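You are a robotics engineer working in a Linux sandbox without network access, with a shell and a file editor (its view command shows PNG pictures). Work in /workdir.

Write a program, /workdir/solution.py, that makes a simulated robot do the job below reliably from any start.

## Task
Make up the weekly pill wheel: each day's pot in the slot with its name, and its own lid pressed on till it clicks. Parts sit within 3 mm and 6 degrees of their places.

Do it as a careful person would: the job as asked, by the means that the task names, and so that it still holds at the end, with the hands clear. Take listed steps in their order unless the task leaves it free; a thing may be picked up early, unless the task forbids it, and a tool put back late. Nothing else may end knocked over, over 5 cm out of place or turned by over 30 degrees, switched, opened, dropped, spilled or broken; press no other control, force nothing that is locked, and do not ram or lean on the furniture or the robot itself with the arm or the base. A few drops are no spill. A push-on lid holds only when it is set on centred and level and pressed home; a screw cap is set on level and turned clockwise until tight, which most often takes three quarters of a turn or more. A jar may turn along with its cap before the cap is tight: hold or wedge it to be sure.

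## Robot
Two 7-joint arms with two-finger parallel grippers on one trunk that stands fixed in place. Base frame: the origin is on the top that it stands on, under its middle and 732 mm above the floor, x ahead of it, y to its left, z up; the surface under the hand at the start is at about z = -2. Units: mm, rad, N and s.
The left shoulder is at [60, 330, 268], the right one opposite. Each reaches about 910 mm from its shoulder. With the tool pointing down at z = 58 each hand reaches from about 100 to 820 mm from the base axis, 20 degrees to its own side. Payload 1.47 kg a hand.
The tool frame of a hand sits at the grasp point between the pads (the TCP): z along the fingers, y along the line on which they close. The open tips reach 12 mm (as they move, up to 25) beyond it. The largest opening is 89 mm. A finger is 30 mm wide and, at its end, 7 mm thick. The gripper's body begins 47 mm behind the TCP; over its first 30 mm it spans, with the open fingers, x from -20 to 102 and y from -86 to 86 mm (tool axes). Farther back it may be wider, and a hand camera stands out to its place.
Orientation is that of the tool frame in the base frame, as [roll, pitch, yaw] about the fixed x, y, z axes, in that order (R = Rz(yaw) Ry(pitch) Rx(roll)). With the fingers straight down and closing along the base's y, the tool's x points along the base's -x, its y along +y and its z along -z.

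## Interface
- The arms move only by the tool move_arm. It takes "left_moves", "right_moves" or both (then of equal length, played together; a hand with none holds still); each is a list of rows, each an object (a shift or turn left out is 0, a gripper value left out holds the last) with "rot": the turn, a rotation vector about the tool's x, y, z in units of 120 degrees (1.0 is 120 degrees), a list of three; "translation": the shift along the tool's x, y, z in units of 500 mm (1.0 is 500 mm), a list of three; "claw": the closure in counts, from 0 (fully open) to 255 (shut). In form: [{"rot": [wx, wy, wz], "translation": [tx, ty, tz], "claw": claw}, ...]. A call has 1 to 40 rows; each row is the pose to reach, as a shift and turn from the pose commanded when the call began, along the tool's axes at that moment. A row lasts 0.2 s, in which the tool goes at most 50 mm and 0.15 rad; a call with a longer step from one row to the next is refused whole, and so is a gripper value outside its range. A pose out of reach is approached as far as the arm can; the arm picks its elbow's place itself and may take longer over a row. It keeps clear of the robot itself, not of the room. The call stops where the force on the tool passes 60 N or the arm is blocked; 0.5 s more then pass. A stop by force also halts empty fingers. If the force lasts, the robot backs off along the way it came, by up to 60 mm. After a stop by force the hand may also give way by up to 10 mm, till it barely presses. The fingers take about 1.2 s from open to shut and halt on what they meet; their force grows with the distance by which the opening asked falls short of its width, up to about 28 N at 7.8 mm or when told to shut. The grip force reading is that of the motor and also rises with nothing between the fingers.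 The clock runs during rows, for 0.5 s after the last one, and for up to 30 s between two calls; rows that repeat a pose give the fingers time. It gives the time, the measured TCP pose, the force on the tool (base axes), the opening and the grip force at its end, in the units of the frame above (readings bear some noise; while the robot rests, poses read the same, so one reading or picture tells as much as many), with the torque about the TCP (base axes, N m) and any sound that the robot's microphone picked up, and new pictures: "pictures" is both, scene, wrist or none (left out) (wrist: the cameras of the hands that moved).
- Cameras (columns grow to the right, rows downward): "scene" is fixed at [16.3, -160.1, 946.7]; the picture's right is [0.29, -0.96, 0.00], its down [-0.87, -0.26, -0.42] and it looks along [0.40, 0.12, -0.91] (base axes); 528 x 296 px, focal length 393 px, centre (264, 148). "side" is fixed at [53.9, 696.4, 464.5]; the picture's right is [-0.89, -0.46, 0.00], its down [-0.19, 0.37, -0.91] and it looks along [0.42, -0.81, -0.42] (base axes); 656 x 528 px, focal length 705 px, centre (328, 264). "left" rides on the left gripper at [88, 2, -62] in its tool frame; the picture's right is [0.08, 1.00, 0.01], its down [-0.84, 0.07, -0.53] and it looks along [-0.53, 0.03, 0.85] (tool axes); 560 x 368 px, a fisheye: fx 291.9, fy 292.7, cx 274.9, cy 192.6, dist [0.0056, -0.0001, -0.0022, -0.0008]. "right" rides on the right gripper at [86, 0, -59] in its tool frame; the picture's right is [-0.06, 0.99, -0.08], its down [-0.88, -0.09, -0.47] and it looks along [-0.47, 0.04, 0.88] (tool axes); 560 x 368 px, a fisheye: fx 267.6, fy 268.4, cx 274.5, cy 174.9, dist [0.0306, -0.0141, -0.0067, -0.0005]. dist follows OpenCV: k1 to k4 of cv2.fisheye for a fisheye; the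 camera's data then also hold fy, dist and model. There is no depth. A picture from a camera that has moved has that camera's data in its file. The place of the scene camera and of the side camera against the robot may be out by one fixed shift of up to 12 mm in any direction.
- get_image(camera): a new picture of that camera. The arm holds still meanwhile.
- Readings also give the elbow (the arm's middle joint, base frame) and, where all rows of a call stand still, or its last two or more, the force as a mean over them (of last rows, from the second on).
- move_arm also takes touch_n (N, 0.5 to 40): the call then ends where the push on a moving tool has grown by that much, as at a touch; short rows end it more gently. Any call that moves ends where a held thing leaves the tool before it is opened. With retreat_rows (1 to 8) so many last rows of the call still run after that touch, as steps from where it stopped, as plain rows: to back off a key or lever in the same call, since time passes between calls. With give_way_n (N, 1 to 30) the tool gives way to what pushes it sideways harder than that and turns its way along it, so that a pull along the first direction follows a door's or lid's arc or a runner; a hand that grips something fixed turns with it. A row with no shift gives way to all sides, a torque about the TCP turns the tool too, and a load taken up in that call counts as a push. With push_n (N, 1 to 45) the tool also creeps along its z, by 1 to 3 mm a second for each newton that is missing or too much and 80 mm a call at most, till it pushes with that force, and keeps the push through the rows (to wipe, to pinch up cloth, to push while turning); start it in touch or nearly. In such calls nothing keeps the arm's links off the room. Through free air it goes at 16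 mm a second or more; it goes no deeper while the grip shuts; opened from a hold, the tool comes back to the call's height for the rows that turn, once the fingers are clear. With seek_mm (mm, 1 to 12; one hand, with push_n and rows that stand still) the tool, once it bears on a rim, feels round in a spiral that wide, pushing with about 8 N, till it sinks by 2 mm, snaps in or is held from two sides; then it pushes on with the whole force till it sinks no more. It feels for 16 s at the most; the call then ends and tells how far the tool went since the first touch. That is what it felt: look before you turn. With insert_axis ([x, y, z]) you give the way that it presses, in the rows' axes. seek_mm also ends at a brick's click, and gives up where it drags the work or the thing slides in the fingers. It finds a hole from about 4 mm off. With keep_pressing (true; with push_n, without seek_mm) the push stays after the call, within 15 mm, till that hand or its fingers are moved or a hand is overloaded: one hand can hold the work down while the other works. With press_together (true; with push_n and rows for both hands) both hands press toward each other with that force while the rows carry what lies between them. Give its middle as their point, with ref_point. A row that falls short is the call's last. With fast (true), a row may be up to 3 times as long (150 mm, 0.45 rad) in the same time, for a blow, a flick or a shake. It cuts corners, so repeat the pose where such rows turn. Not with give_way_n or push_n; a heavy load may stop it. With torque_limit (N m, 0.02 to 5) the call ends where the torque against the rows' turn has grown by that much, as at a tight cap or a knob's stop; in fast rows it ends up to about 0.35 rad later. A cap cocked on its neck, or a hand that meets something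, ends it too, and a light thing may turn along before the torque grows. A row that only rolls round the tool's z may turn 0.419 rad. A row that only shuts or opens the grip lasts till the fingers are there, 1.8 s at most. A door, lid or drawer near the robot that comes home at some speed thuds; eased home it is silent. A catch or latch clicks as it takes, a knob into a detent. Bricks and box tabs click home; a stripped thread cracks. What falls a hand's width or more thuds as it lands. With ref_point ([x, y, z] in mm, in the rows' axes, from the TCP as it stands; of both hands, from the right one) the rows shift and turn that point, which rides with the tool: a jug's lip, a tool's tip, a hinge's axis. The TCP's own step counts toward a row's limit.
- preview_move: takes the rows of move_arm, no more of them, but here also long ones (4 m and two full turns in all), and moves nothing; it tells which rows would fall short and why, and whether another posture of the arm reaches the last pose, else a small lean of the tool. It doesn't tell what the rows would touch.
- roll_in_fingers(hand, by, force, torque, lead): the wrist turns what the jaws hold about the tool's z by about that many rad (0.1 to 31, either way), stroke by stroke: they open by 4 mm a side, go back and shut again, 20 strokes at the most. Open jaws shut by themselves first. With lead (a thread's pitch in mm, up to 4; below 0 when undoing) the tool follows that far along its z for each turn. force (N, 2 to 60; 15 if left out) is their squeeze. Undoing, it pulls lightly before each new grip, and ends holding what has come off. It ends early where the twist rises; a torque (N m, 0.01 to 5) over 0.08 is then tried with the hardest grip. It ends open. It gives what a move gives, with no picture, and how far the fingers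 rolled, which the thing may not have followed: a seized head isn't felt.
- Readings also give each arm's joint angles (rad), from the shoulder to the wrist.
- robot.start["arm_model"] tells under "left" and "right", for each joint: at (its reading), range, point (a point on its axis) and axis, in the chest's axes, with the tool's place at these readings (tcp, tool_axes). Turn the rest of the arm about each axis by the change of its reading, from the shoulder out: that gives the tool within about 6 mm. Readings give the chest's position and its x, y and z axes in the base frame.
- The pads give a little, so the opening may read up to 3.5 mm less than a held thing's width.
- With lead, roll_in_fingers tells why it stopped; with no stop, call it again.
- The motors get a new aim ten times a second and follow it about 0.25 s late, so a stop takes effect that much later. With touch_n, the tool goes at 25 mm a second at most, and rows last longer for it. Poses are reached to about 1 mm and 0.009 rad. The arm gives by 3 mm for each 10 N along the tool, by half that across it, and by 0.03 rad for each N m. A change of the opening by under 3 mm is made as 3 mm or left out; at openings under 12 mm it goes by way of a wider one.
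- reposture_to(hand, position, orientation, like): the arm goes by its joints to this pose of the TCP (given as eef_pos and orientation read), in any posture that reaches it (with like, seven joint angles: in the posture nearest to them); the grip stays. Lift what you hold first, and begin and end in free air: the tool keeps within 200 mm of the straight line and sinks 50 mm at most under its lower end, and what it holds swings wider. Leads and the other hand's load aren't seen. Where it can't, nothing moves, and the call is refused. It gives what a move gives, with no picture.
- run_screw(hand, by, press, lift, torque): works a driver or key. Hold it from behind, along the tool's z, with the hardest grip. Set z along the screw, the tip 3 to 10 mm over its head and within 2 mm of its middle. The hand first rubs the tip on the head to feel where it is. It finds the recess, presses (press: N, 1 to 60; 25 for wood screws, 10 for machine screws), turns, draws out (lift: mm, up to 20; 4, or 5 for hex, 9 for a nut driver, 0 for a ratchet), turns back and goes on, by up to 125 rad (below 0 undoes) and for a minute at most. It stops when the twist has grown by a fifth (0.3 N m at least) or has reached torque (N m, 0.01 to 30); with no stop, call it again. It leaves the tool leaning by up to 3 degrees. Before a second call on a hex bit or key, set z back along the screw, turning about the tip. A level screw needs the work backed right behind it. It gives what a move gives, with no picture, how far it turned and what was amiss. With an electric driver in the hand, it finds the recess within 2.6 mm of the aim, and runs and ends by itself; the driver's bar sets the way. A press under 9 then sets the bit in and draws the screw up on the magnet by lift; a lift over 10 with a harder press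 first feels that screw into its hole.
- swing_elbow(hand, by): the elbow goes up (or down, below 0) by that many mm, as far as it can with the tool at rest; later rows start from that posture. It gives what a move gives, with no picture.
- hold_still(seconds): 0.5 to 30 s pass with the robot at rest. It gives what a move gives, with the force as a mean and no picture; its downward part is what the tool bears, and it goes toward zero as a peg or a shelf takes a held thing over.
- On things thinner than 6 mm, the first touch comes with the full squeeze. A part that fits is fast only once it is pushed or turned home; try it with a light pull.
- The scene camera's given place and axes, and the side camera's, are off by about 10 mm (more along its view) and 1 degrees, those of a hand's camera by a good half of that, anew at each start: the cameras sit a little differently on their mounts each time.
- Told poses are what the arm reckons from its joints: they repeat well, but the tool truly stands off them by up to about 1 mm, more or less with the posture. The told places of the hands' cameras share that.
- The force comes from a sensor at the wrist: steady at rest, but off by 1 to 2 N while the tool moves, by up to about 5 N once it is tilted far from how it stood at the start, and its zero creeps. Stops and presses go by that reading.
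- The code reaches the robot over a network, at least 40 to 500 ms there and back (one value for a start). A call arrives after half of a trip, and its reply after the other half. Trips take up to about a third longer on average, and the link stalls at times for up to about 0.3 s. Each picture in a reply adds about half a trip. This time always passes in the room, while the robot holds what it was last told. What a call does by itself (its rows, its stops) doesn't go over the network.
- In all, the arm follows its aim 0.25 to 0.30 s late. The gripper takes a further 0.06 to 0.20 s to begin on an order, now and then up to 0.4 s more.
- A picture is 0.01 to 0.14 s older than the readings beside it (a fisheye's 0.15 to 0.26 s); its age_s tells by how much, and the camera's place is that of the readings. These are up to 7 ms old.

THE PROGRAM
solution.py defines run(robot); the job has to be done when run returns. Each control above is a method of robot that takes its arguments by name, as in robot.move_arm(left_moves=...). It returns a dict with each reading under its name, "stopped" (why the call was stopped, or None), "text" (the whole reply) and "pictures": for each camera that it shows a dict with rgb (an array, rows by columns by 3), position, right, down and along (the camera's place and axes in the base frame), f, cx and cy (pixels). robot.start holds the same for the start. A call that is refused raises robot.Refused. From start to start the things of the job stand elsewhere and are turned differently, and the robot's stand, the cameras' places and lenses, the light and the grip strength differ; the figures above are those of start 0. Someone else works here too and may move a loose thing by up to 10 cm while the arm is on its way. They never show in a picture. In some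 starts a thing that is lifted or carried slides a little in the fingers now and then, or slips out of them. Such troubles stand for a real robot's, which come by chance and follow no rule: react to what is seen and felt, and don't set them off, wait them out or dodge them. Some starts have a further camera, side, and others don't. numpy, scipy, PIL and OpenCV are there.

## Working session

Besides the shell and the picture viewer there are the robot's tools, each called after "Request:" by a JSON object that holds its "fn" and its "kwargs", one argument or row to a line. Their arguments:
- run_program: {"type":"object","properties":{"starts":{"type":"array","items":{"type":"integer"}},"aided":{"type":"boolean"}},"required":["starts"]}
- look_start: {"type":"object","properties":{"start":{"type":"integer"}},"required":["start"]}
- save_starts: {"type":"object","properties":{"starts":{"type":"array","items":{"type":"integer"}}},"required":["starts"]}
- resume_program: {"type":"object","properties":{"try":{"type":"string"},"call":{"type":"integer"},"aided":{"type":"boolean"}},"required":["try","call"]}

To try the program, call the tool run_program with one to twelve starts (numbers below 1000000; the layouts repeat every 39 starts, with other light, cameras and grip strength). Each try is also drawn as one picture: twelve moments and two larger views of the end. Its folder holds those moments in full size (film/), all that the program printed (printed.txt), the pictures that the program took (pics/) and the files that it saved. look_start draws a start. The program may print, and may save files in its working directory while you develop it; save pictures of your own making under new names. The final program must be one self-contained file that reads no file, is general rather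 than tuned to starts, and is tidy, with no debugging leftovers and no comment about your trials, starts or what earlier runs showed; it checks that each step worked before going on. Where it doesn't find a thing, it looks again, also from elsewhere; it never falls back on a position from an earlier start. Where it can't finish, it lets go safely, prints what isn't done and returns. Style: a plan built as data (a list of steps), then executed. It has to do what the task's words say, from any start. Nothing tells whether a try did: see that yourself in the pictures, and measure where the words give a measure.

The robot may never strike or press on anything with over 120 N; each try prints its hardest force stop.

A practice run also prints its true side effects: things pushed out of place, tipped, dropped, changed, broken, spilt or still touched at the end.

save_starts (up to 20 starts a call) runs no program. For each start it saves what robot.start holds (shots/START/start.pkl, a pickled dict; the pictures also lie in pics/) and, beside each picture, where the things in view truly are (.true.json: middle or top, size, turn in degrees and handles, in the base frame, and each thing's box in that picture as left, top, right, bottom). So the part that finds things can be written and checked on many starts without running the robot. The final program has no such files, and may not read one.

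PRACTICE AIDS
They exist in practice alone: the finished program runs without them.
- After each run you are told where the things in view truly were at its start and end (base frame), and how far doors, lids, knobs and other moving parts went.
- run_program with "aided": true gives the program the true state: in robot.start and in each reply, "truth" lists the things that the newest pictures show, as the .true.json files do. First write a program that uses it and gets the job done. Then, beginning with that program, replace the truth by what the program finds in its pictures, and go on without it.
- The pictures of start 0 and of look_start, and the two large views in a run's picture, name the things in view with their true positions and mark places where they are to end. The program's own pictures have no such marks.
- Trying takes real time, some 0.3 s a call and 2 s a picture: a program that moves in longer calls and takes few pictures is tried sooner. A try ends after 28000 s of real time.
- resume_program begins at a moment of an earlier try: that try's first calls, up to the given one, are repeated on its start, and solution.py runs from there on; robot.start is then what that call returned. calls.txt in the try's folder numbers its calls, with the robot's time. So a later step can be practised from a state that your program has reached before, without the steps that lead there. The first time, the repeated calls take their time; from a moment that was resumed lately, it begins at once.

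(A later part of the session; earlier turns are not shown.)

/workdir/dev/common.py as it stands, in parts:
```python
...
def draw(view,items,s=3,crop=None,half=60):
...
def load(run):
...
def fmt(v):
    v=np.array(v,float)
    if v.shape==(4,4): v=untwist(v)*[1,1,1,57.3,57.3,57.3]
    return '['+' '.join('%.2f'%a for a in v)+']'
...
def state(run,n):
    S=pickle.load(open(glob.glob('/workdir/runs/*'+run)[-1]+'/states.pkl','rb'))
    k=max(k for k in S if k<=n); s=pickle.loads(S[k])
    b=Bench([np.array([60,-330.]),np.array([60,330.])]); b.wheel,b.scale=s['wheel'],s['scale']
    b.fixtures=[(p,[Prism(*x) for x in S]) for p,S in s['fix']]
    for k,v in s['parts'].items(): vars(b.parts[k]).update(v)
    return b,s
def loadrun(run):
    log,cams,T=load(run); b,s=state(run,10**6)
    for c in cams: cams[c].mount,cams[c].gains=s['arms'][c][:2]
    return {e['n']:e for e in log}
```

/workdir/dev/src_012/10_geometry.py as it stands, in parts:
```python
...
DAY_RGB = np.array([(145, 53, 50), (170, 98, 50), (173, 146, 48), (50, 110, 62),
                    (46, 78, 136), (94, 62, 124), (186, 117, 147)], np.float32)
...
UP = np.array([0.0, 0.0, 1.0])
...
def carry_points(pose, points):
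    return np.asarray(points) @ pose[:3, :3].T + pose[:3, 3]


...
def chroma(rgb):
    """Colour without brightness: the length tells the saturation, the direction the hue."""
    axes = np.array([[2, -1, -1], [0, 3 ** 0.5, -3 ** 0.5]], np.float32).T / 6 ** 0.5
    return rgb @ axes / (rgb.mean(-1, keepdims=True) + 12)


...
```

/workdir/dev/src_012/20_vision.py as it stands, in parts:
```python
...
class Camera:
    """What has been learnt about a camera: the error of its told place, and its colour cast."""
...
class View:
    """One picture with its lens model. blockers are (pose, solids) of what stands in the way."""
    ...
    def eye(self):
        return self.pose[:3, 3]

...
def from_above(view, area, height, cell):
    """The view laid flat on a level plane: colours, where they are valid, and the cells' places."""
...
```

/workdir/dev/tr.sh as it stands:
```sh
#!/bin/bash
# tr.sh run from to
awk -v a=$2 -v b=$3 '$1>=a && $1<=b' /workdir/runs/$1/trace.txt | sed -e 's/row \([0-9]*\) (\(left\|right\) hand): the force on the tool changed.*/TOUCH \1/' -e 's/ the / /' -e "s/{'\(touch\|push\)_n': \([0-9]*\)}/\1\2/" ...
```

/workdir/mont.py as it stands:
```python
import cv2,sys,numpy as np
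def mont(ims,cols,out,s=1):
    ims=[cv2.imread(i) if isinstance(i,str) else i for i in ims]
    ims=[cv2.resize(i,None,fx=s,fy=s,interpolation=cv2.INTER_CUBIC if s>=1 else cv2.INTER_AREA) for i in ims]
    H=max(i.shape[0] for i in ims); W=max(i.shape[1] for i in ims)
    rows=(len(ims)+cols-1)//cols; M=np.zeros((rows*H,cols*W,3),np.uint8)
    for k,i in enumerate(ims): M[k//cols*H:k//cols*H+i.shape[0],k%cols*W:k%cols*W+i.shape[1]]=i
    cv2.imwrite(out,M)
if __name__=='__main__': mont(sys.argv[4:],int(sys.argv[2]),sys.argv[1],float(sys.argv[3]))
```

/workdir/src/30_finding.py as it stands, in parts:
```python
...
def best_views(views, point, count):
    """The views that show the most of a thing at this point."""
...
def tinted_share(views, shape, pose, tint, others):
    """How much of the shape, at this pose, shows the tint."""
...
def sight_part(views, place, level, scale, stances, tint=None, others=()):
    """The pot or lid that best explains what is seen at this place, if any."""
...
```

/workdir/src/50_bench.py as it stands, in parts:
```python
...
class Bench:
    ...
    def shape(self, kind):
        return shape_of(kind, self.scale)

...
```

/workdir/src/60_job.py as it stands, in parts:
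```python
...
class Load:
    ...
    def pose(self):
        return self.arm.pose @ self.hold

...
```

Request:
{"fn": "run_program", "kwargs": {
  "starts": [151,141,115,116,117,118,119,120,121,122,123,124]
}}

```text
start 151: the program ran to its end; ended at 674 s after 346 calls; force stops 0; side effects: none; picture: runs/019_start151/film.png
truly, at the start (base frame, mm): pill wheel base middle [385.0, 58.0, 16.0], turned -99.0 degrees; monday pot middle [620.0, 361.0, 15.0], turned -58.0 degrees; tuesday pot middle [354.0, -226.0, 21.0], turned -73.0 degrees; wednesday pot middle [546.0, 290.0, 21.0], turned 37.0 degrees; thursday pot middle [380.0, 254.0, 21.0], turned -95.0 degrees; friday pot middle [301.0, 413.0, 19.0], turned -98.0 degrees; saturday pot middle [265.0, -190.0, 21.0], turned 24.0 degrees; sunday pot middle [421.0, 406.0, 19.0], turned 172.0 degrees; monday lid middle [318.0, -55.0, 16.0], turned 73.0 degrees; tuesday lid middle [424.0, -251.0, 16.0], turned -37.0 degrees; wednesday lid middle [243.0, -41.0, 16.0], turned -108.0 degrees; thursday lid middle [428.0, -120.0, 16.0], turned -110.0 degrees; friday lid middle [465.0, 196.0, 16.0], turned 81.0 degrees; saturday lid middle [172.0, -169.0, 14.0], turned 48.0 degrees; sunday lid middle [287.0, 238.0, 16.0], turned -121.0 degrees; white pot board middle [422.0, 294.0, 3.0], turned -103.0 degrees
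truly, at the end (base frame, mm): pill wheel base middle [391.0, 60.0, 16.0], turned -99.0 degrees; monday pot middle [349.0, 67.0, 39.0], turned -98.0 degrees; tuesday pot middle [369.0, 96.0, 39.0], turned -150.0 degrees; wednesday pot middle [406.0, 98.0, 39.0], turned 159.0 degrees; thursday pot middle [431.0, 71.0, 39.0], turned 107.0 degrees; friday pot middle [426.0, 35.0, 39.0], turned 56.0 degrees; saturday pot middle [393.0, 17.0, 39.0], turned 4.0 degrees; sunday pot middle [360.0, 30.0, 39.0], turned -47.0 degrees; monday lid middle [349.0, 67.0, 59.0], turned -99.0 degrees; tuesday lid middle [369.0, 96.0, 59.0], turned -150.0 degrees; wednesday lid middle [406.0, 98.0, 59.0], turned 159.0 degrees; thursday lid middle [431.0, 71.0, 59.0], turned 107.0 degrees; friday lid middle [426.0, 35.0, 59.0], turned 55.0 degrees; saturday lid middle [393.0, 17.0, 59.0], turned 4.0 degrees; sunday lid middle [360.0, 30.0, 59.0], turned -48.0 degrees; saline vial middle [281.0, -489.0, 34.0], turned -103.0 degrees
346 The pill wheel is made up.

start 141: the program ran to its end; ended at 688 s after 391 calls; force stops 0; side effects: none; picture: runs/019_start141/film.png
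truly, at the start (base frame, mm): pill wheel base middle [359.0, -15.0, 15.0], turned -107.0 degrees; monday pot middle [567.0, 291.0, 17.0], turned -33.0 degrees; tuesday pot middle [342.0, 162.0, 20.0], turned 6.0 degrees; wednesday pot middle [619.0, 180.0, 14.0], turned 14.0 degrees; thursday pot middle [378.0, 278.0, 20.0], turned -110.0 degrees; friday pot middle [216.0, 265.0, 14.0], turned -179.0 degrees; saturday pot middle [426.0, 130.0, 20.0], turned -148.0 degrees; sunday pot middle [292.0, -175.0, 20.0], turned 79.0 degrees; monday lid middle [407.0, -341.0, 15.0], turned -98.0 degrees; tuesday lid middle [168.0, -239.0, 13.0], turned 3.0 degrees; wednesday lid middle [201.0, -102.0, 12.0], turned -18.0 degrees; thursday lid middle [421.0, -202.0, 15.0], turned -110.0 degrees; friday lid middle [278.0, 145.0, 15.0], turned 70.0 degrees; saturday lid middle [200.0, -312.0, 15.0], turned 96.0 degrees; sunday lid middle [357.0, -189.0, 15.0], turned -95.0 degrees; white pot board middle [408.0, 210.0, 1.0], turned -102.0 degrees
truly, at the end (base frame, mm): pill wheel base middle [359.0, -15.0, 15.0], turned -107.0 degrees; monday pot middle [318.0, -3.0, 37.0], turned -107.0 degrees; tuesday pot middle [342.0, 24.0, 37.0], turned -158.0 degrees; wednesday pot middle [379.0, 23.0, 37.0], turned 151.0 degrees; thursday pot middle [401.0, -7.0, 37.0], turned 99.0 degrees; friday pot middle [390.0, -45.0, 37.0], turned 48.0 degrees; saturday pot middle [356.0, -57.0, 37.0], turned -3.0 degrees; sunday pot middle [325.0, -39.0, 37.0], turned -55.0 degrees; monday lid middle [318.0, -3.0, 58.0], turned -107.0 degrees; tuesday lid middle [342.0, 24.0, 58.0], turned -158.0 degrees; wednesday lid middle [379.0, 23.0, 58.0], turned 150.0 degrees; thursday lid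 middle [401.0, -7.0, 58.0], turned 99.0 degrees; friday lid middle [390.0, -45.0, 58.0], turned 47.0 degrees; saturday lid middle [356.0, -57.0, 58.0], turned -4.0 degrees; sunday lid middle [325.0, -39.0, 58.0], turned -55.0 degrees; saline vial middle [270.0, -504.0, 31.0], turned -81.0 degrees
391 The pill wheel is made up.

start 115: the program ran to its end; ended at 606 s after 351 calls; force stops 0; side effects: none; picture: runs/019_start115/film.png
truly, at the start (base frame, mm): pill wheel base middle [405.0, -67.0, 9.0], turned -177.0 degrees; monday pot middle [394.0, 218.0, 14.0], turned -82.0 degrees; tuesday pot middle [234.0, 130.0, 14.0], turned 96.0 degrees; wednesday pot middle [481.0, 133.0, 14.0], turned 91.0 degrees; thursday pot middle [381.0, -211.0, 14.0], turned -85.0 degrees; friday pot middle [107.0, 217.0, 8.0], turned 138.0 degrees; saturday pot middle [218.0, -178.0, 14.0], turned 63.0 degrees; sunday pot middle [503.0, 286.0, 8.0], turned -71.0 degrees; monday lid middle [195.0, -372.0, 5.0], turned 59.0 degrees; tuesday lid middle [397.0, -395.0, 5.0], turned -132.0 degrees; wednesday lid middle [283.0, -329.0, 9.0], turned 84.0 degrees; thursday lid middle [482.0, -317.0, 5.0], turned -61.0 degrees; friday lid middle [412.0, 83.0, 9.0], turned -94.0 degrees; saturday lid middle [317.0, -393.0, 3.0], turned -88.0 degrees; sunday lid middle [324.0, 126.0, 9.0], turned 92.0 degrees; grey lid board middle [336.0, -276.0, -5.0], turned -93.0 degrees
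truly, at the end (base frame, mm): pill wheel base middle [405.0, -67.0, 9.0], turned -177.0 degrees; monday pot middle [403.0, -24.0, 32.0], turned -177.0 degrees; tuesday pot middle [437.0, -38.0, 32.0], turned 132.0 degrees; wednesday pot middle [448.0, -74.0, 32.0], turned 80.0 degrees; thursday pot middle [426.0, -105.0, 32.0], turned 29.0 degrees; friday pot middle [389.0, -107.0, 32.0], turned -23.0 degrees; saturday pot middle [364.0, -79.0, 32.0], turned -74.0 degrees; sunday pot middle [369.0, -43.0, 32.0], turned -126.0 degrees; monday lid middle [403.0, -24.0, 53.0], turned -177.0 degrees; tuesday lid middle [437.0, -38.0, 53.0], turned 132.0 degrees; wednesday lid middle [448.0, -74.0, 53.0], turned 80.0 degrees; thursday lid middle [426.0, -105.0, 53.0], turned 29.0 degrees; friday lid middle [389.0, -107.0, 53.0], turned -23.0 degrees; saturday lid middle [364.0, -79.0, 53.0], turned -74.0 degrees; sunday lid middle [369.0, -43.0, 53.0], turned -126.0 degrees; jet cone middle [293.0, -500.0, 17.0], turned -92.0 degrees
351 The pill wheel is made up.

start 116: the program ran to its end; ended at 708 s after 371 calls; force stops 0; side effects: none; picture: runs/019_start116/film.png
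truly, at the start (base frame, mm): pill wheel base middle [358.0, -52.0, 12.0], turned -99.0 degrees; monday pot middle [425.0, 278.0, 15.0], turned -121.0 degrees; tuesday pot middle [267.0, 122.0, 17.0], turned -82.0 degrees; wednesday pot middle [509.0, 262.0, 14.0], turned 26.0 degrees; thursday pot middle [329.0, 118.0, 17.0], turned -86.0 degrees; friday pot middle [177.0, 238.0, 11.0], turned 49.0 degrees; saturday pot middle [316.0, 251.0, 17.0], turned -57.0 degrees; sunday pot middle [385.0, 85.0, 17.0], turned 3.0 degrees; monday lid middle [304.0, -206.0, 11.0], turned -99.0 degrees; tuesday lid middle [465.0, -360.0, 10.0], turned 38.0 degrees; wednesday lid middle [193.0, -211.0, 7.0], turned 7.0 degrees; thursday lid middle [429.0, -241.0, 11.0], turned -101.0 degrees; friday lid middle [358.0, -377.0, 11.0], turned -168.0 degrees; saturday lid middle [230.0, -393.0, 9.0], turned 30.0 degrees; sunday lid middle [364.0, -207.0, 11.0], turned 100.0 degrees; carrying handle middle [352.0, -511.0, 23.0], turned -41.0 degrees
truly, at the end (base frame, mm): pill wheel base middle [358.0, -51.0, 12.0], turned -99.0 degrees; monday pot middle [313.0, -44.0, 36.0], turned -99.0 degrees; tuesday pot middle [337.0, -10.0, 36.0], turned -151.0 degrees; wednesday pot middle [376.0, -10.0, 36.0], turned 158.0 degrees; thursday pot middle [403.0, -37.0, 36.0], turned 106.0 degrees; friday pot middle [396.0, -77.0, 36.0], turned 55.0 degrees; saturday pot middle [362.0, -96.0, 36.0], turned 4.0 degrees; sunday pot middle [325.0, -82.0, 36.0], turned -48.0 degrees; monday lid middle [313.0, -44.0, 59.0], turned -99.0 degrees; tuesday lid middle [337.0, -10.0, 59.0], turned -150.0 degrees; wednesday lid middle [376.0, -10.0, 59.0], turned 158.0 degrees; thursday lid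 middle [403.0, -37.0, 59.0], turned 107.0 degrees; friday lid middle [396.0, -77.0, 59.0], turned 55.0 degrees; saturday lid middle [362.0, -96.0, 59.0], turned 3.0 degrees; sunday lid middle [325.0, -82.0, 59.0], turned -48.0 degrees; saline vial middle [256.0, -523.0, 28.0], turned -41.0 degrees
116 Trying to seat the Wednesday pot: the arm was stopped: stopped in row 5 (left hand): the held thing left the tool; the commanded pose is now the measured one
231 Trying to click the Monday lid on: the Monday lid did not go down into its place
371 The pill wheel is made up.

start 117: the program ran to its end; ended at 594 s after 344 calls; force stops 0; side effects: none; picture: runs/019_start117/film.png
truly, at the start (base frame, mm): pill wheel base middle [364.0, -32.0, 15.0], turned -81.0 degrees; monday pot middle [397.0, 291.0, 20.0], turned 90.0 degrees; tuesday pot middle [228.0, 106.0, 18.0], turned 13.0 degrees; wednesday pot middle [503.0, 254.0, 17.0], turned 76.0 degrees; thursday pot middle [464.0, 132.0, 20.0], turned -72.0 degrees; friday pot middle [150.0, 242.0, 14.0], turned 75.0 degrees; saturday pot middle [394.0, 153.0, 20.0], turned -79.0 degrees; sunday pot middle [333.0, 117.0, 20.0], turned -87.0 degrees; monday lid middle [336.0, -198.0, 15.0], turned -92.0 degrees; tuesday lid middle [348.0, -367.0, 9.0], turned 2.0 degrees; wednesday lid middle [254.0, -158.0, 15.0], turned 24.0 degrees; thursday lid middle [487.0, -139.0, 11.0], turned -62.0 degrees; friday lid middle [325.0, -301.0, 15.0], turned 81.0 degrees; saturday lid middle [240.0, -360.0, 9.0], turned -127.0 degrees; sunday lid middle [448.0, -250.0, 15.0], turned -6.0 degrees; grey lid board middle [365.0, -245.0, 1.0], turned -93.0 degrees
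truly, at the end (base frame, mm): pill wheel base middle [363.0, -31.0, 15.0], turned -82.0 degrees; monday pot middle [321.0, -37.0, 38.0], turned -81.0 degrees; tuesday pot middle [333.0, -2.0, 38.0], turned -133.0 degrees; wednesday pot middle [368.0, 12.0, 38.0], turned 176.0 degrees; thursday pot middle [399.0, -7.0, 38.0], turned 124.0 degrees; friday pot middle [405.0, -43.0, 38.0], turned 73.0 degrees; saturday pot middle [379.0, -71.0, 38.0], turned 21.0 degrees; sunday pot middle [342.0, -69.0, 38.0], turned -30.0 degrees; monday lid middle [321.0, -37.0, 59.0], turned -81.0 degrees; tuesday lid middle [333.0, -2.0, 59.0], turned -133.0 degrees; wednesday lid middle [368.0, 12.0, 59.0], turned 176.0 degrees; thursday lid middle [399.0, -7.0, 59.0], turned 124.0 degrees; friday lid middle [405.0, -43.0, 59.0], turned 73.0 degrees; saturday lid middle [379.0, -71.0, 59.0], turned 22.0 degrees; sunday lid middle [342.0, -69.0, 59.0], turned -30.0 degrees; filter cap middle [284.0, -537.0, 17.0], turned -85.0 degrees
344 The pill wheel is made up.

start 118: the program ran to its end; ended at 627 s after 345 calls; force stops 0; side effects: none; picture: runs/019_start118/film.png
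truly, at the start (base frame, mm): pill wheel base middle [310.0, 55.0, 7.0], turned -109.0 degrees; monday pot middle [368.0, 304.0, 11.0], turned -86.0 degrees; tuesday pot middle [236.0, 224.0, 11.0], turned -85.0 degrees; wednesday pot middle [478.0, 352.0, 9.0], turned 29.0 degrees; thursday pot middle [416.0, 184.0, 11.0], turned -42.0 degrees; friday pot middle [217.0, 347.0, 11.0], turned -175.0 degrees; saturday pot middle [396.0, -119.0, 11.0], turned -129.0 degrees; sunday pot middle [300.0, 310.0, 11.0], turned -90.0 degrees; monday lid middle [249.0, -124.0, 7.0], turned -97.0 degrees; tuesday lid middle [333.0, -99.0, 7.0], turned -120.0 degrees; wednesday lid middle [153.0, -88.0, 5.0], turned 23.0 degrees; thursday lid middle [343.0, -281.0, 7.0], turned -27.0 degrees; friday lid middle [264.0, -253.0, 7.0], turned -79.0 degrees; saturday lid middle [350.0, 183.0, 7.0], turned 17.0 degrees; sunday lid middle [156.0, -250.0, 7.0], turned -42.0 degrees; pill wheel leaflet middle [553.0, 5.0, 120.0], turned -98.0 degrees
truly, at the end (base frame, mm): pill wheel base middle [310.0, 55.0, 7.0], turned -109.0 degrees; monday pot middle [271.0, 70.0, 29.0], turned -109.0 degrees; tuesday pot middle [297.0, 94.0, 29.0], turned -160.0 degrees; wednesday pot middle [333.0, 91.0, 29.0], turned 148.0 degrees; thursday pot middle [352.0, 61.0, 29.0], turned 97.0 degrees; friday pot middle [341.0, 27.0, 29.0], turned 45.0 degrees; saturday pot middle [307.0, 13.0, 29.0], turned -6.0 degrees; sunday pot middle [275.0, 32.0, 29.0], turned -58.0 degrees; monday lid middle [271.0, 70.0, 50.0], turned -109.0 degrees; tuesday lid middle [297.0, 94.0, 50.0], turned -161.0 degrees; wednesday lid middle [333.0, 91.0, 50.0], turned 148.0 degrees; thursday lid middle [352.0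, 61.0, 50.0], turned 97.0 degrees; friday lid middle [341.0, 27.0, 50.0], turned 45.0 degrees; saturday lid middle [307.0, 13.0, 50.0], turned -6.0 degrees; sunday lid middle [275.0, 32.0, 50.0], turned -58.0 degrees; carrying handle middle [323.0, -479.0, 18.0], turned -96.0 degrees
345 The pill wheel is made up.

start 119: the program ran to its end; ended at 688 s after 387 calls; force stops 1, the hardest at 204 N; side effects: none; picture: runs/019_start119/film.png
truly, at the start (base frame, mm): pill wheel base middle [367.0, -89.0, 13.0], turned -25.0 degrees; monday pot middle [530.0, 240.0, 12.0], turned 147.0 degrees; tuesday pot middle [279.0, 93.0, 18.0], turned -38.0 degrees; wednesday pot middle [484.0, 177.0, 18.0], turned -99.0 degrees; thursday pot middle [252.0, -331.0, 18.0], turned 78.0 degrees; friday pot middle [253.0, 202.0, 17.0], turned -171.0 degrees; saturday pot middle [355.0, 86.0, 18.0], turned 5.0 degrees; sunday pot middle [359.0, 202.0, 18.0], turned -103.0 degrees; monday lid middle [313.0, -360.0, 13.0], turned -101.0 degrees; tuesday lid middle [205.0, -394.0, 8.0], turned -57.0 degrees; wednesday lid middle [259.0, -226.0, 13.0], turned -67.0 degrees; thursday lid middle [366.0, -420.0, 8.0], turned 29.0 degrees; friday lid middle [453.0, 45.0, 13.0], turned 44.0 degrees; saturday lid middle [155.0, -255.0, 11.0], turned -136.0 degrees; sunday lid middle [343.0, -248.0, 13.0], turned -94.0 degrees; pill wheel leaflet middle [619.0, -138.0, 121.0], turned -102.0 degrees
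truly, at the end (base frame, mm): pill wheel base middle [367.0, -86.0, 13.0], turned -26.0 degrees; monday pot middle [351.0, -123.0, 35.0], turned -26.0 degrees; tuesday pot middle [329.0, -95.0, 35.0], turned -77.0 degrees; wednesday pot middle [336.0, -60.0, 35.0], turned -129.0 degrees; thursday pot middle [367.0, -46.0, 35.0], turned 180.0 degrees; friday pot middle [399.0, -61.0, 35.0], turned 129.0 degrees; saturday pot middle [408.0, -95.0, 35.0], turned 77.0 degrees; sunday pot middle [385.0, -122.0, 35.0], turned 26.0 degrees; monday lid middle [351.0, -123.0, 54.0], turned -26.0 degrees; tuesday lid middle [329.0, -95.0, 54.0], turned -77.0 degrees; wednesday lid middle [336.0, -60.0, 54.0], turned -128.0 degrees; thursday lid middle [367.0, -46.0, 54.0], turned 180.0 degrees; friday lid middle [399.0, -61.0, 55.0], turned 128.0 degrees; saturday lid middle [408.0, -95.0, 55.0], turned 77.0 degrees; sunday lid middle [385.0, -122.0, 54.0], turned 26.0 degrees; carrying handle middle [282.0, -581.0, 25.0], turned -96.0 degrees
193 Trying to click the Monday lid on: the arm was stopped: stopped in row 13 (left hand): the force on the tool passed its limit at 204 N (the readings are from after the stop); the commanded pose is now the measured one
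197 Trying to click the Monday lid on: the left arm fell short of its goal
371 Trying to check the finished wheel: the Sunday lid has clicked, but is not seen in its place
377 Trying to check the finished wheel: the Sunday lid has clicked, but is not seen in its place
387 The pill wheel is made up.

start 120: the program ran to its end; ended at 619 s after 347 calls; force stops 0; side effects: none; picture: runs/019_start120/film.png
truly, at the start (base frame, mm): pill wheel base middle [348.0, 48.0, 13.0], turned -89.0 degrees; monday pot middle [450.0, 380.0, 14.0], turned -65.0 degrees; tuesday pot middle [207.0, 183.0, 16.0], turned -85.0 degrees; wednesday pot middle [455.0, 307.0, 18.0], turned -91.0 degrees; thursday pot middle [311.0, 325.0, 18.0], turned -96.0 degrees; friday pot middle [207.0, 349.0, 15.0], turned 17.0 degrees; saturday pot middle [418.0, 178.0, 18.0], turned 11.0 degrees; sunday pot middle [464.0, -126.0, 18.0], turned -93.0 degrees; monday lid middle [420.0, -274.0, 13.0], turned -35.0 degrees; tuesday lid middle [346.0, -102.0, 13.0], turned 25.0 degrees; wednesday lid middle [188.0, -104.0, 7.0], turned -134.0 degrees; thursday lid middle [309.0, 223.0, 13.0], turned -81.0 degrees; friday lid middle [305.0, -300.0, 7.0], turned -76.0 degrees; saturday lid middle [234.0, -232.0, 13.0], turned -92.0 degrees; sunday lid middle [183.0, -232.0, 7.0], turned 96.0 degrees; pill wheel leaflet middle [622.0, 114.0, 124.0], turned -89.0 degrees
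truly, at the end (base frame, mm): pill wheel base middle [348.0, 48.0, 13.0], turned -89.0 degrees; monday pot middle [307.0, 48.0, 35.0], turned -89.0 degrees; tuesday pot middle [322.0, 80.0, 35.0], turned -140.0 degrees; wednesday pot middle [356.0, 89.0, 35.0], turned 168.0 degrees; thursday pot middle [386.0, 66.0, 35.0], turned 117.0 degrees; friday pot middle [387.0, 32.0, 35.0], turned 65.0 degrees; saturday pot middle [359.0, 9.0, 35.0], turned 14.0 degrees; sunday pot middle [324.0, 15.0, 35.0], turned -38.0 degrees; monday lid middle [307.0, 48.0, 55.0], turned -89.0 degrees; tuesday lid middle [322.0, 80.0, 55.0], turned -140.0 degrees; wednesday lid middle [356.0, 89.0, 55.0], turned 168.0 degrees; thursday lid middle [386.0, 66.0, 55.0], turned 116.0 degrees; friday lid middle [387.0, 32.0, 55.0], turned 65.0 degrees; saturday lid middle [359.0, 9.0, 55.0], turned 14.0 degrees; sunday lid middle [324.0, 15.0, 55.0], turned -38.0 degrees; muslin cloth middle [276.0, 507.0, 19.0], its own corners [[297.0, 514.0, -3.0], [257.0, 397.0, -3.0], [344.0, 454.0, -3.0], [281.0, 632.0, -3.0]], 25% lying open
101 Trying to seat the Tuesday pot: the Tuesday pot is not where it was seen
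347 The pill wheel is made up.

start 121: the program ran to its end; ended at 636 s after 392 calls; force stops 0; side effects: none; picture: runs/019_start121/film.png
truly, at the start (base frame, mm): pill wheel base middle [357.0, 63.0, 7.0], turned -108.0 degrees; monday pot middle [453.0, 316.0, 13.0], turned -93.0 degrees; tuesday pot middle [302.0, 361.0, 13.0], turned -141.0 degrees; wednesday pot middle [488.0, 381.0, 9.0], turned 133.0 degrees; thursday pot middle [363.0, 237.0, 13.0], turned -42.0 degrees; friday pot middle [351.0, -116.0, 13.0], turned -89.0 degrees; saturday pot middle [428.0, 215.0, 13.0], turned 130.0 degrees; sunday pot middle [551.0, 343.0, 13.0], turned 56.0 degrees; monday lid middle [287.0, -58.0, 8.0], turned 75.0 degrees; tuesday lid middle [165.0, -204.0, 8.0], turned -35.0 degrees; wednesday lid middle [284.0, 208.0, 8.0], turned 66.0 degrees; thursday lid middle [415.0, -102.0, 8.0], turned -44.0 degrees; friday lid middle [314.0, -242.0, 8.0], turned 41.0 degrees; saturday lid middle [229.0, -265.0, 2.0], turned 176.0 degrees; sunday lid middle [438.0, -223.0, 4.0], turned -37.0 degrees; white pot board middle [409.0, 276.0, -6.0], turned -104.0 degrees
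truly, at the end (base frame, mm): pill wheel base middle [357.0, 65.0, 7.0], turned -108.0 degrees; monday pot middle [317.0, 79.0, 30.0], turned -108.0 degrees; tuesday pot middle [343.0, 105.0, 30.0], turned -160.0 degrees; wednesday pot middle [379.0, 100.0, 30.0], turned 149.0 degrees; thursday pot middle [399.0, 69.0, 30.0], turned 97.0 degrees; friday pot middle [388.0, 36.0, 30.0], turned 46.0 degrees; saturday pot middle [353.0, 23.0, 30.0], turned -6.0 degrees; sunday pot middle [322.0, 42.0, 30.0], turned -57.0 degrees; monday lid middle [317.0, 79.0, 50.0], turned -108.0 degrees; tuesday lid middle [343.0, 105.0, 50.0], turned -160.0 degrees; wednesday lid middle [379.0, 100.0, 50.0], turned 149.0 degrees; thursday lid middle [399.0, 69.0, 50.0], turned 98.0 degrees; friday lid middle [388.0, 36.0, 50.0], turned 46.0 degrees; saturday lid middle [353.0, 23.0, 50.0], turned -6.0 degrees; sunday lid middle [322.0, 42.0, 50.0], turned -57.0 degrees; saline vial middle [252.0, -519.0, 25.0], turned -114.0 degrees
112 Trying to seat the Tuesday pot: the Tuesday pot did not go down into its place
392 The pill wheel is made up.

start 122: the program ran to its end; ended at 690 s after 393 calls; force stops 0; side effects: none; picture: runs/019_start122/film.png
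truly, at the start (base frame, mm): pill wheel base middle [396.0, 39.0, 16.0], turned 15.0 degrees; monday pot middle [469.0, 161.0, 22.0], turned -32.0 degrees; tuesday pot middle [385.0, 339.0, 22.0], turned 15.0 degrees; wednesday pot middle [520.0, 370.0, 15.0], turned -160.0 degrees; thursday pot middle [330.0, -108.0, 22.0], turned -149.0 degrees; friday pot middle [154.0, 269.0, 15.0], turned -87.0 degrees; saturday pot middle [396.0, 206.0, 22.0], turned -82.0 degrees; sunday pot middle [326.0, 198.0, 22.0], turned 99.0 degrees; monday lid middle [245.0, 172.0, 17.0], turned -116.0 degrees; tuesday lid middle [210.0, -229.0, 13.0], turned 27.0 degrees; wednesday lid middle [213.0, -136.0, 13.0], turned 175.0 degrees; thursday lid middle [443.0, -100.0, 17.0], turned 26.0 degrees; friday lid middle [481.0, -257.0, 17.0], turned 55.0 degrees; saturday lid middle [215.0, -306.0, 10.0], turned 26.0 degrees; sunday lid middle [391.0, -305.0, 14.0], turned -12.0 degrees; carrying handle middle [400.0, -470.0, 27.0], turned -64.0 degrees
truly, at the end (base frame, mm): pill wheel base middle [396.0, 39.0, 16.0], turned 15.0 degrees; monday pot middle [408.0, -3.0, 39.0], turned 15.0 degrees; tuesday pot middle [371.0, 5.0, 39.0], turned -37.0 degrees; wednesday pot middle [354.0, 38.0, 39.0], turned -88.0 degrees; thursday pot middle [369.0, 73.0, 39.0], turned -140.0 degrees; friday pot middle [405.0, 81.0, 39.0], turned 169.0 degrees; saturday pot middle [434.0, 59.0, 39.0], turned 118.0 degrees; sunday pot middle [437.0, 22.0, 39.0], turned 66.0 degrees; monday lid middle [408.0, -3.0, 61.0], turned 15.0 degrees; tuesday lid middle [371.0, 5.0, 61.0], turned -37.0 degrees; wednesday lid middle [354.0, 38.0, 61.0], turned -88.0 degrees; thursday lid middle [369.0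, 73.0, 61.0], turned -140.0 degrees; friday lid middle [405.0, 81.0, 61.0], turned 169.0 degrees; saturday lid middle [434.0, 59.0, 61.0], turned 118.0 degrees; sunday lid middle [437.0, 22.0, 61.0], turned 66.0 degrees; jet cone middle [256.0, -473.0, 23.0], turned -64.0 degrees
91 Trying to seat the Monday pot: the arm was stopped: stopped in row 5 (left hand): the held thing left the tool; the commanded pose is now the measured one
246 Trying to click the Tuesday lid on: the left arm fell short of its goal
393 The pill wheel is made up.

start 123: the program ran to its end; ended at 655 s after 413 calls; force stops 0; side effects: none; picture: runs/019_start123/film.png
truly, at the start (base frame, mm): pill wheel base middle [210.0, 86.0, 17.0], turned 155.0 degrees; monday pot middle [329.0, 397.0, 22.0], turned 81.0 degrees; tuesday pot middle [195.0, 253.0, 22.0], turned -78.0 degrees; wednesday pot middle [409.0, 354.0, 22.0], turned -87.0 degrees; thursday pot middle [259.0, 257.0, 22.0], turned 89.0 degrees; friday pot middle [178.0, 335.0, 22.0], turned -106.0 degrees; saturday pot middle [339.0, 254.0, 22.0], turned -91.0 degrees; sunday pot middle [243.0, 363.0, 22.0], turned -105.0 degrees; monday lid middle [451.0, -170.0, 17.0], turned 27.0 degrees; tuesday lid middle [416.0, -57.0, 17.0], turned 45.0 degrees; wednesday lid middle [199.0, -98.0, 17.0], turned -92.0 degrees; thursday lid middle [240.0, -228.0, 17.0], turned 23.0 degrees; friday lid middle [342.0, -268.0, 13.0], turned 105.0 degrees; saturday lid middle [179.0, -195.0, 17.0], turned 89.0 degrees; sunday lid middle [350.0, -61.0, 17.0], turned -95.0 degrees; white pot board middle [302.0, 303.0, 3.0], turned -89.0 degrees
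truly, at the end (base frame, mm): pill wheel base middle [210.0, 86.0, 17.0], turned 155.0 degrees; monday pot middle [230.0, 127.0, 42.0], turned 155.0 degrees; tuesday pot middle [254.0, 96.0, 42.0], turned 104.0 degrees; wednesday pot middle [246.0, 59.0, 42.0], turned 52.0 degrees; thursday pot middle [210.0, 42.0, 42.0], turned 1.0 degrees; friday pot middle [175.0, 58.0, 42.0], turned -50.0 degrees; saturday pot middle [166.0, 95.0, 42.0], turned -102.0 degrees; sunday pot middle [190.0, 127.0, 42.0], turned -153.0 degrees; monday lid middle [230.0, 127.0, 64.0], turned 155.0 degrees; tuesday lid middle [254.0, 96.0, 64.0], turned 104.0 degrees; wednesday lid middle [246.0, 59.0, 64.0], turned 53.0 degrees; thursday lid middle [210.0, 42.0, 64.0], turned 1.0 degrees; friday lid middle [175.0, 58.0, 64.0], turned -50.0 degrees; saturday lid middle [166.0, 95.0, 64.0], turned -102.0 degrees; sunday lid middle [190.0, 127.0, 64.0], turned -154.0 degrees; nose piece middle [250.0, -527.0, 25.0], turned -110.0 degrees
156 Trying to seat the Friday pot: the fingers did not get down round the Friday pot
171 Trying to seat the Friday pot: the fingers did not get down round the Friday pot
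186 Trying to seat the Friday pot: the fingers did not get down round the Friday pot
199 Trying to seat the Friday pot: the fingers did not get down round the Friday pot
322 Trying to click the Thursday lid on: the Thursday lid is not where it was seen
413 The pill wheel is made up.

start 124: the program ran to its end; ended at 603 s after 357 calls; force stops 0; side effects: none; picture: runs/019_start124/film.png
truly, at the start (base frame, mm): pill wheel base middle [376.0, 83.0, 12.0], turned -76.0 degrees; monday pot middle [529.0, 414.0, 17.0], turned -73.0 degrees; tuesday pot middle [532.0, 341.0, 17.0], turned 104.0 degrees; wednesday pot middle [449.0, 227.0, 17.0], turned 58.0 degrees; thursday pot middle [507.0, 220.0, 17.0], turned 97.0 degrees; friday pot middle [317.0, -58.0, 17.0], turned -70.0 degrees; saturday pot middle [387.0, -83.0, 17.0], turned 96.0 degrees; sunday pot middle [206.0, -191.0, 17.0], turned 2.0 degrees; monday lid middle [479.0, -53.0, 12.0], turned 1.0 degrees; tuesday lid middle [345.0, 255.0, 12.0], turned 79.0 degrees; wednesday lid middle [207.0, -43.0, 9.0], turned 44.0 degrees; thursday lid middle [475.0, -193.0, 12.0], turned -75.0 degrees; friday lid middle [416.0, -214.0, 12.0], turned 64.0 degrees; saturday lid middle [465.0, 406.0, 12.0], turned -92.0 degrees; sunday lid middle [303.0, 428.0, 12.0], turned -128.0 degrees; white pot board middle [402.0, 331.0, -1.0], turned -97.0 degrees
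truly, at the end (base frame, mm): pill wheel base middle [377.0, 83.0, 12.0], turned -76.0 degrees; monday pot middle [339.0, 74.0, 33.0], turned -76.0 degrees; tuesday pot middle [346.0, 107.0, 33.0], turned -128.0 degrees; wednesday pot middle [378.0, 123.0, 33.0], turned -179.0 degrees; thursday pot middle [409.0, 109.0, 33.0], turned 129.0 degrees; friday pot middle [417.0, 76.0, 33.0], turned 78.0 degrees; saturday pot middle [395.0, 46.0, 33.0], turned 27.0 degrees; sunday pot middle [361.0, 46.0, 33.0], turned -25.0 degrees; monday lid middle [339.0, 74.0, 53.0], turned -76.0 degrees; tuesday lid middle [346.0, 107.0, 53.0], turned -128.0 degrees; wednesday lid middle [378.0, 123.0, 53.0], turned -179.0 degrees; thursday lid middle [409.0, 109.0, 53.0], turned 129.0 degrees; friday lid middle [417.0, 76.0, 53.0], turned 78.0 degrees; saturday lid middle [395.0, 46.0, 53.0], turned 27.0 degrees; sunday lid middle [361.0, 46.0, 53.0], turned -26.0 degrees; saline vial middle [322.0, -461.0, 31.0], turned -126.0 degrees
160 Trying to seat the Saturday pot: the arm was stopped: stopped in row 5 (left hand): the held thing left the tool; the commanded pose is now the measured one
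246 Trying to click the Wednesday lid on: the arm was stopped: stopped in row 4 (right hand): the held thing left the tool; the commanded pose is now the measured one
357 The pill wheel is made up.
```

```bash
cd /workdir && dev/tr.sh 019_start119 182 212 230; sed -n 186,200p runs/019_start119/calls.txt | cut -c1-300; cat dev/devlog.py
```

```text
182 336  move l 10 touch4 [-0.25 0.73 0.52] F [0.50 0.10 0.00] gap 6.1   
183 338  move l 1  [-0.25 0.73 0.52] F [0.60 0.20 0.00] gap 2.9   
187 346  fit Sunday pot [0.50 0.54 -0.02 0.07 0.10 -0.50] 0.65 120
187 346  fit Sunday pot [0.48 0.44 2.87 0.13 0.24 -0.54] 0.65 120
187 346  wheel 1.1 [368.31 -87.03 20.02 -0.00 -0.00 -115.68]
188 351  move l 19 touch4 [0.06 0.41 -5.85] F [0.50 0.50 0.50] gap 2.9  TOUCH 19
188 351  left -0.1
189 352  move l 1  [-0.23 -0.31 -0.90] F [0.40 0.00 -0.10] gap 6.8   
191 355  wheel 1.8 [367.40 -85.72 20.16 -0.00 -0.00 -115.89]
191 355  fit Sunday pot [0.41 -0.45 0.05 -0.45 -0.18 0.11] 0.66 151
191 355 ===== click Monday lid on real 671
192 355  grasp left ('sides', 1, 0, 0.3) False [763.05 107.54 4.83] tilt 4
193 359  move l 12  [-32.53 4.54 -17.06] F [0.00 0.50 -0.80] gap 18.0  row 13 (left hand): force on the tool passed its limit at 204 N (the readings are fro 
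193 359 PRINT Trying to click Monday lid on: the arm was stopped: stopped in row 13 (left hand): the force on the tool passed its limit at 204 N (the readings are from after the stop); the commanded pose is now the measured one
194 360  move l 2  [-1.63 -0.26 -1.23] F [0.80 0.20 -0.50] gap 18.0   
195 360  grasp left ('sides', 1, 0, 0.45) False [763.05 107.54 4.83] tilt 4
196 362  move l 2  [-1.25 0.25 -2.31] F [-8.20 2.20 1.50] gap 18.0   
197 363  move l 1  [-1.62 -0.21 -2.53] F [-11.00 2.90 2.50] gap 18.0   
197 363 PRINT Trying to click Monday lid on: the left arm fell short of its goal
204 370  search Monday lid 2 []
206 374  move l 14  [0.50 0.34 -2.20] F [0.30 0.40 -0.30] gap 0.0   
206 374  twisted left [ 1.8  0.8 -2.8  2.3  0.2  1.6 -0.5]
207 379  posture left True [-0.8 -0.7 -0.   2.3 -0.   1.5 -0.2]
209 381  move l 1  [-0.11 -0.20 0.00] F [0.70 0.10 -0.20] gap 0.0   
186 345.7 s move_arm
187 345.9 s get_image
188 350.6 s move_arm
189 352.4 s move_arm
190 354.8 s move_arm
191 355.0 s get_image
192 355.7 s preview_move
193 358.9 s move_arm
194 360.3 s move_arm
195 360.6 s preview_move
196 362.1 s move_arm
197 363.3 s move_arm
198 364.9 s move_arm
199 365.1 s preview_move
200 366.7 s move_arm
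import pickle, time
class Logged:
    def __init__(s,robot): s.r=robot; s.start=robot.start; s.Refused=robot.Refused; s.log=[]; s.n=0; s.last=robot.start; s.tag=''; s.truth={}; s.states={}; s.note(robot.start)
    def note(s,r):
        for t in r.get('truth') or []: s.truth[t['name']]=dict(t,n=s.n)
    def __getattr__(s,name):
        def f(**kw):
            s.n+=1; r=getattr(s.r,name)(**kw); s.note(r); s.text=r.get('text','')
            if 'clock' in r: s.last=r
            for cam,p in (r.get('pictures') or {}).items():
                p=dict(p); p['rgb']=cv2.imencode('.png',np.asarray(p['rgb']))[1]
                s.log.append(dict(n=s.n,tag=s.tag,cam=cam,pic=p,truth=r.get('truth'),last={k:v for k,v in s.last.items() if k not in('pictures','truth','text','arm_model')}))
            return r
        return f
    def save(s): pickle.dump(s.log,open('log.pkl','wb')); pickle.dump(s.states,open('states.pkl','wb'))
def fmt(v): 
    v=np.array(v,float)
    if v.shape==(4,4): v=untwist(v)*[1,1,1,57.3,57.3,57.3]
    return '['+' '.join('%.2f'%a for a in v)+']'
```

View /workdir/runs/019_start119/film.png

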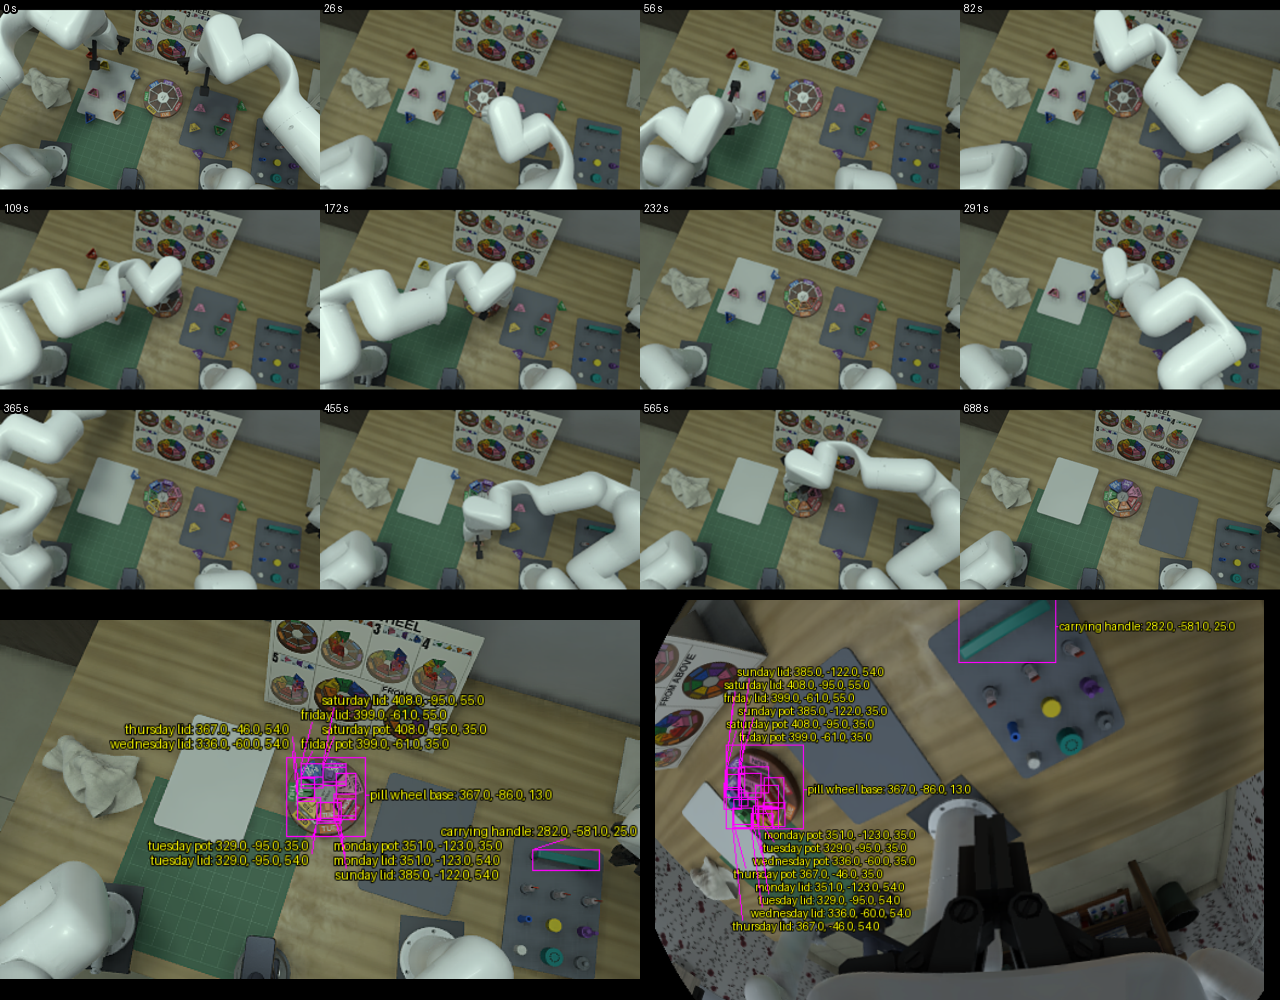

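```bash
cd /workdir && dev/tr.sh 019_start119 70 92 500; dev/tr.sh 019_start119 204 245 200 | grep -v ' move '; cd dev; cat > t26.py <<'E'
from common import *
r='019_start119'; L=loadrun(r); b,s=state(r,191)
tr=open('/workdir/runs/'+r+'/trace.txt').read().splitlines()
last=min(int(l.split()[0]) for l in tr if '===== find the pots' in l)
V=[e['view'] for k,e in L.items() if 'view' in e and 2<k<=last]
P=b.parts['lid',0]; print(fmt(P.pose),P.tint,chroma(DAY_RGB[0]),carry_points(b.fixtures[-1][0],b.fixtures[-1][1][0].corners).round())
ims=[draw(v,[(b.shape('lid'),P.pose)],3,P.pose[:3,3],50) for v in best_views(V,P.pose[:3,3],4)]
q=np.array([313,-360,13.])
seen=sight_part(V,q,b.table,b.scale,{'pot':[np.eye(4)],'lid':[np.eye(4)]}); print(seen.kind,fmt(seen.pose),seen.support,seen.tint)
s2=sight_part(V,P.pose[:3,3]+10*UP,b.table,b.scale,{'pot':[np.eye(4)],'lid':[np.eye(4)]}); print(s2.kind,fmt(s2.pose),s2.support,s2.tint,tinted_share(V,b.shape('lid'),P.pose,P.tint,()))
ims+=[draw(v,[(b.shape(seen.kind),seen.pose)],3,q,50) for v in best_views(V,q,4)]
cv2.imwrite('/workdir/v/f119.png',np.hstack(ims))
E
OMP_NUM_THREADS=1 python3 t26.py
```

```text
78 114  calib left [2.18 -1.26 -5.32 0.10 -0.20 0.60] 0.9369763370119658 [366.79 -87.65 20.33 -0.00 -0.00 -115.23]
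78 114 ===== find pots and lids real 242
78 114  found Mopot 529 240 28 1 | Tupot 280 94 34 1 | Wepot 484 178 34 0 | Thpot 252 -331 34 0 | Frpot 250 203 34 11 | Sapot 355 87 34 1 | Supot 359 203 35 1 | Molid 763 108 5 4 | Tulid 205 -394 4 0 | Welid 259 -226 10 1 | Thlid 366 -421 3 0 | Frlid 453 46 10 0 | Salid 156 -257 8 24 | Sulid 343 -247 9 0
78 114 ===== seat Monday pot real 286
79 114  grasp left ('wall', 1, 0, 0) True [528.83 240.02 28.15] tilt 1
81 148  fit Monday pot [0.94 -0.07 -0.29 0.54 -1.14 0.69] 0.85 178
83 150  fit Monday pot [-0.26 -0.01 -0.24 0.15 0.15 0.05] 0.82 335
83 150  fit Monday pot [-0.07 -0.14 0.09 -0.02 0.25 0.18] 0.85 157
84 154  move l 10 touch4 [0.23 -0.02 -0.05] F [0.50 0.30 0.10] gap 6.1   
85 155  move l 1  [0.15 0.04 -0.05] F [0.60 0.20 0.00] gap 2.9   
89 163  fit Monday pot [-0.22 0.05 0.31 0.02 -0.04 0.09] 0.80 107
89 163  fit Monday pot [-0.22 0.02 3.33 0.03 -0.08 0.07] 0.80 107
89 163  wheel 0.2 [366.94 -87.52 20.63 -0.00 -0.00 -115.25]
90 168  move l 19 touch4 [-0.56 -0.68 -5.63] F [0.70 0.40 0.40] gap 2.9  TOUCH 19
90 168  left -0.4
91 170  move l 1  [0.44 -0.43 -0.60] F [0.60 0.10 0.00] gap 5.8   
204 370  search Monday lid 2 []
206 374  twisted left [ 1.8  0.8 -2.8  2.3  0.2  1.6 -0.5]
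207 379  posture left True [-0.8 -0.7 -0.   2.3 -0.   1.5 -0.2]
224 393  search Monday lid 5 [('314 -360 10 2', np.float64(0.64))]
225 393  grasp right ('sides', 1, 0, 0) True [313.56 -360.05 10.47] tilt 2
227 397  fit Monday lid [-0.24 -0.27 -0.25 -1.86 -1.43 -0.26] 0.82 119
229 400  fit Monday lid [-0.25 0.07 0.65 -0.57 0.41 -0.34] 0.76 236
229 400  fit Monday lid [0.18 0.13 -0.03 0.16 0.19 0.07] 0.71 105
235 410  fit Monday lid [0.12 -0.00 0.12 0.00 0.03 -0.01] 0.63 26
235 410  fit Monday lid [0.20 -0.00 3.00 0.01 0.04 -0.01] 0.63 26
235 410  wheel 1.4 [367.09 -87.02 20.46 -0.00 -0.00 -115.72]
235 410  fit Monday pot [-0.00 -0.26 0.03 -0.00 -0.00 0.02] 0.61 161
236 414  left 1.5
240 421 ===== click Tuesday lid on real 772
241 421  grasp right ('sides', 0, 0, 0.3) False [205.09 -394.00 4.36] tilt 0
243 428  fit Tuesday lid [-0.30 -0.46 -0.16 -0.56 -1.23 0.93] 0.48 109
245 431  fit Tuesday lid [0.31 0.03 0.05 -0.60 1.51 0.31] 0.49 229
245 431  fit Tuesday lid [0.27 0.01 0.34 -0.06 0.12 -0.16] 0.50 125
[763.05 107.54 4.83 0.76 5.24 155.20] [0.73567182 0.06871368] [0.80643404 0.0224083 ] [[ 573.   84.   -2.]
 [ 769.   42.   -2.]
 [ 726.   51.  283.]
 [ 487. -322.   -2.]
 [ 682. -364.   -2.]
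 [ 639. -355.  283.]]
lid [313.52 -359.90 10.75 0.12 1.52 168.52] 0.6309629733032406 [ 0.63471603 -0.05007559]
lid [764.39 108.97 3.79 -0.67 7.27 154.67] 0.5589808306898065 [0.73551971 0.06865881] 0.941747572815534
```

View /workdir/v/f119.png

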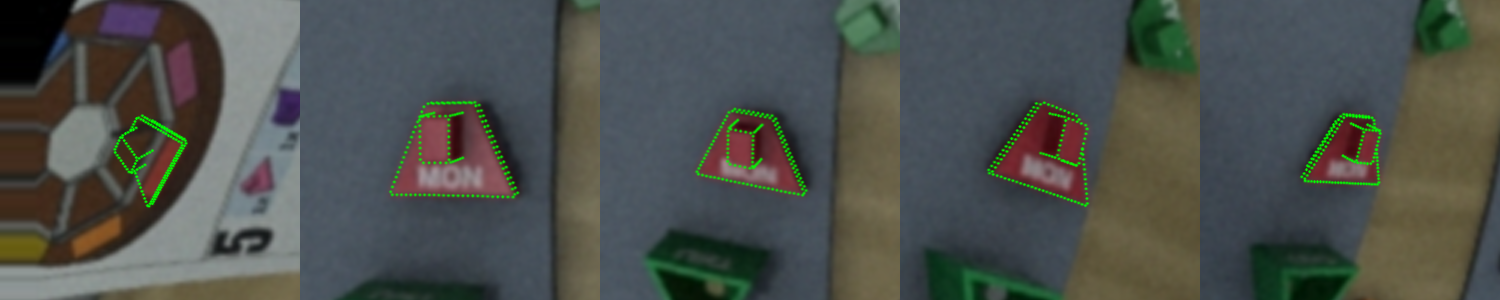

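```bash
cd /workdir/dev && ls ../shots/0 ../shots/0/pics; cat > t27.py <<'E'
from common import *
import json
ims=[]
for n in range(39):
    S=pickle.load(open('/workdir/shots/%d/start.pkl'%n,'rb')); v=View(S['pictures']['scene'],Camera())
    rgb,valid,P=from_above(v,((-100,1100),(-900,900)),0,7.0)
    im=np.clip(rgb*valid[...,None],0,255).astype(np.uint8)[...,::-1].copy()
    for x in (700,800,900): im[::3,int((x+100)/7)]=(0,255,0)
    im=np.ascontiguousarray(im.transpose(1,0,2)[::-1,::-1]); cv2.putText(im,str(n),(2,14),0,.5,(0,255,255),1); ims.append(im)
ims+=[ims[0]*0]*3
cv2.imwrite('/workdir/v/tops.png',np.vstack([np.hstack(ims[k:k+7]) for k in range(0,42,7)]))
E
OMP_NUM_THREADS=1 python3 t27.py
```

```text
../shots/0:
pics
start.pkl

../shots/0/pics:
000_left.json
000_left.png
000_left.true.json
000_right.json
000_right.png
000_right.true.json
000_scene.json
000_scene.png
000_scene.true.json
000_side.json
000_side.png
000_side.true.json
```

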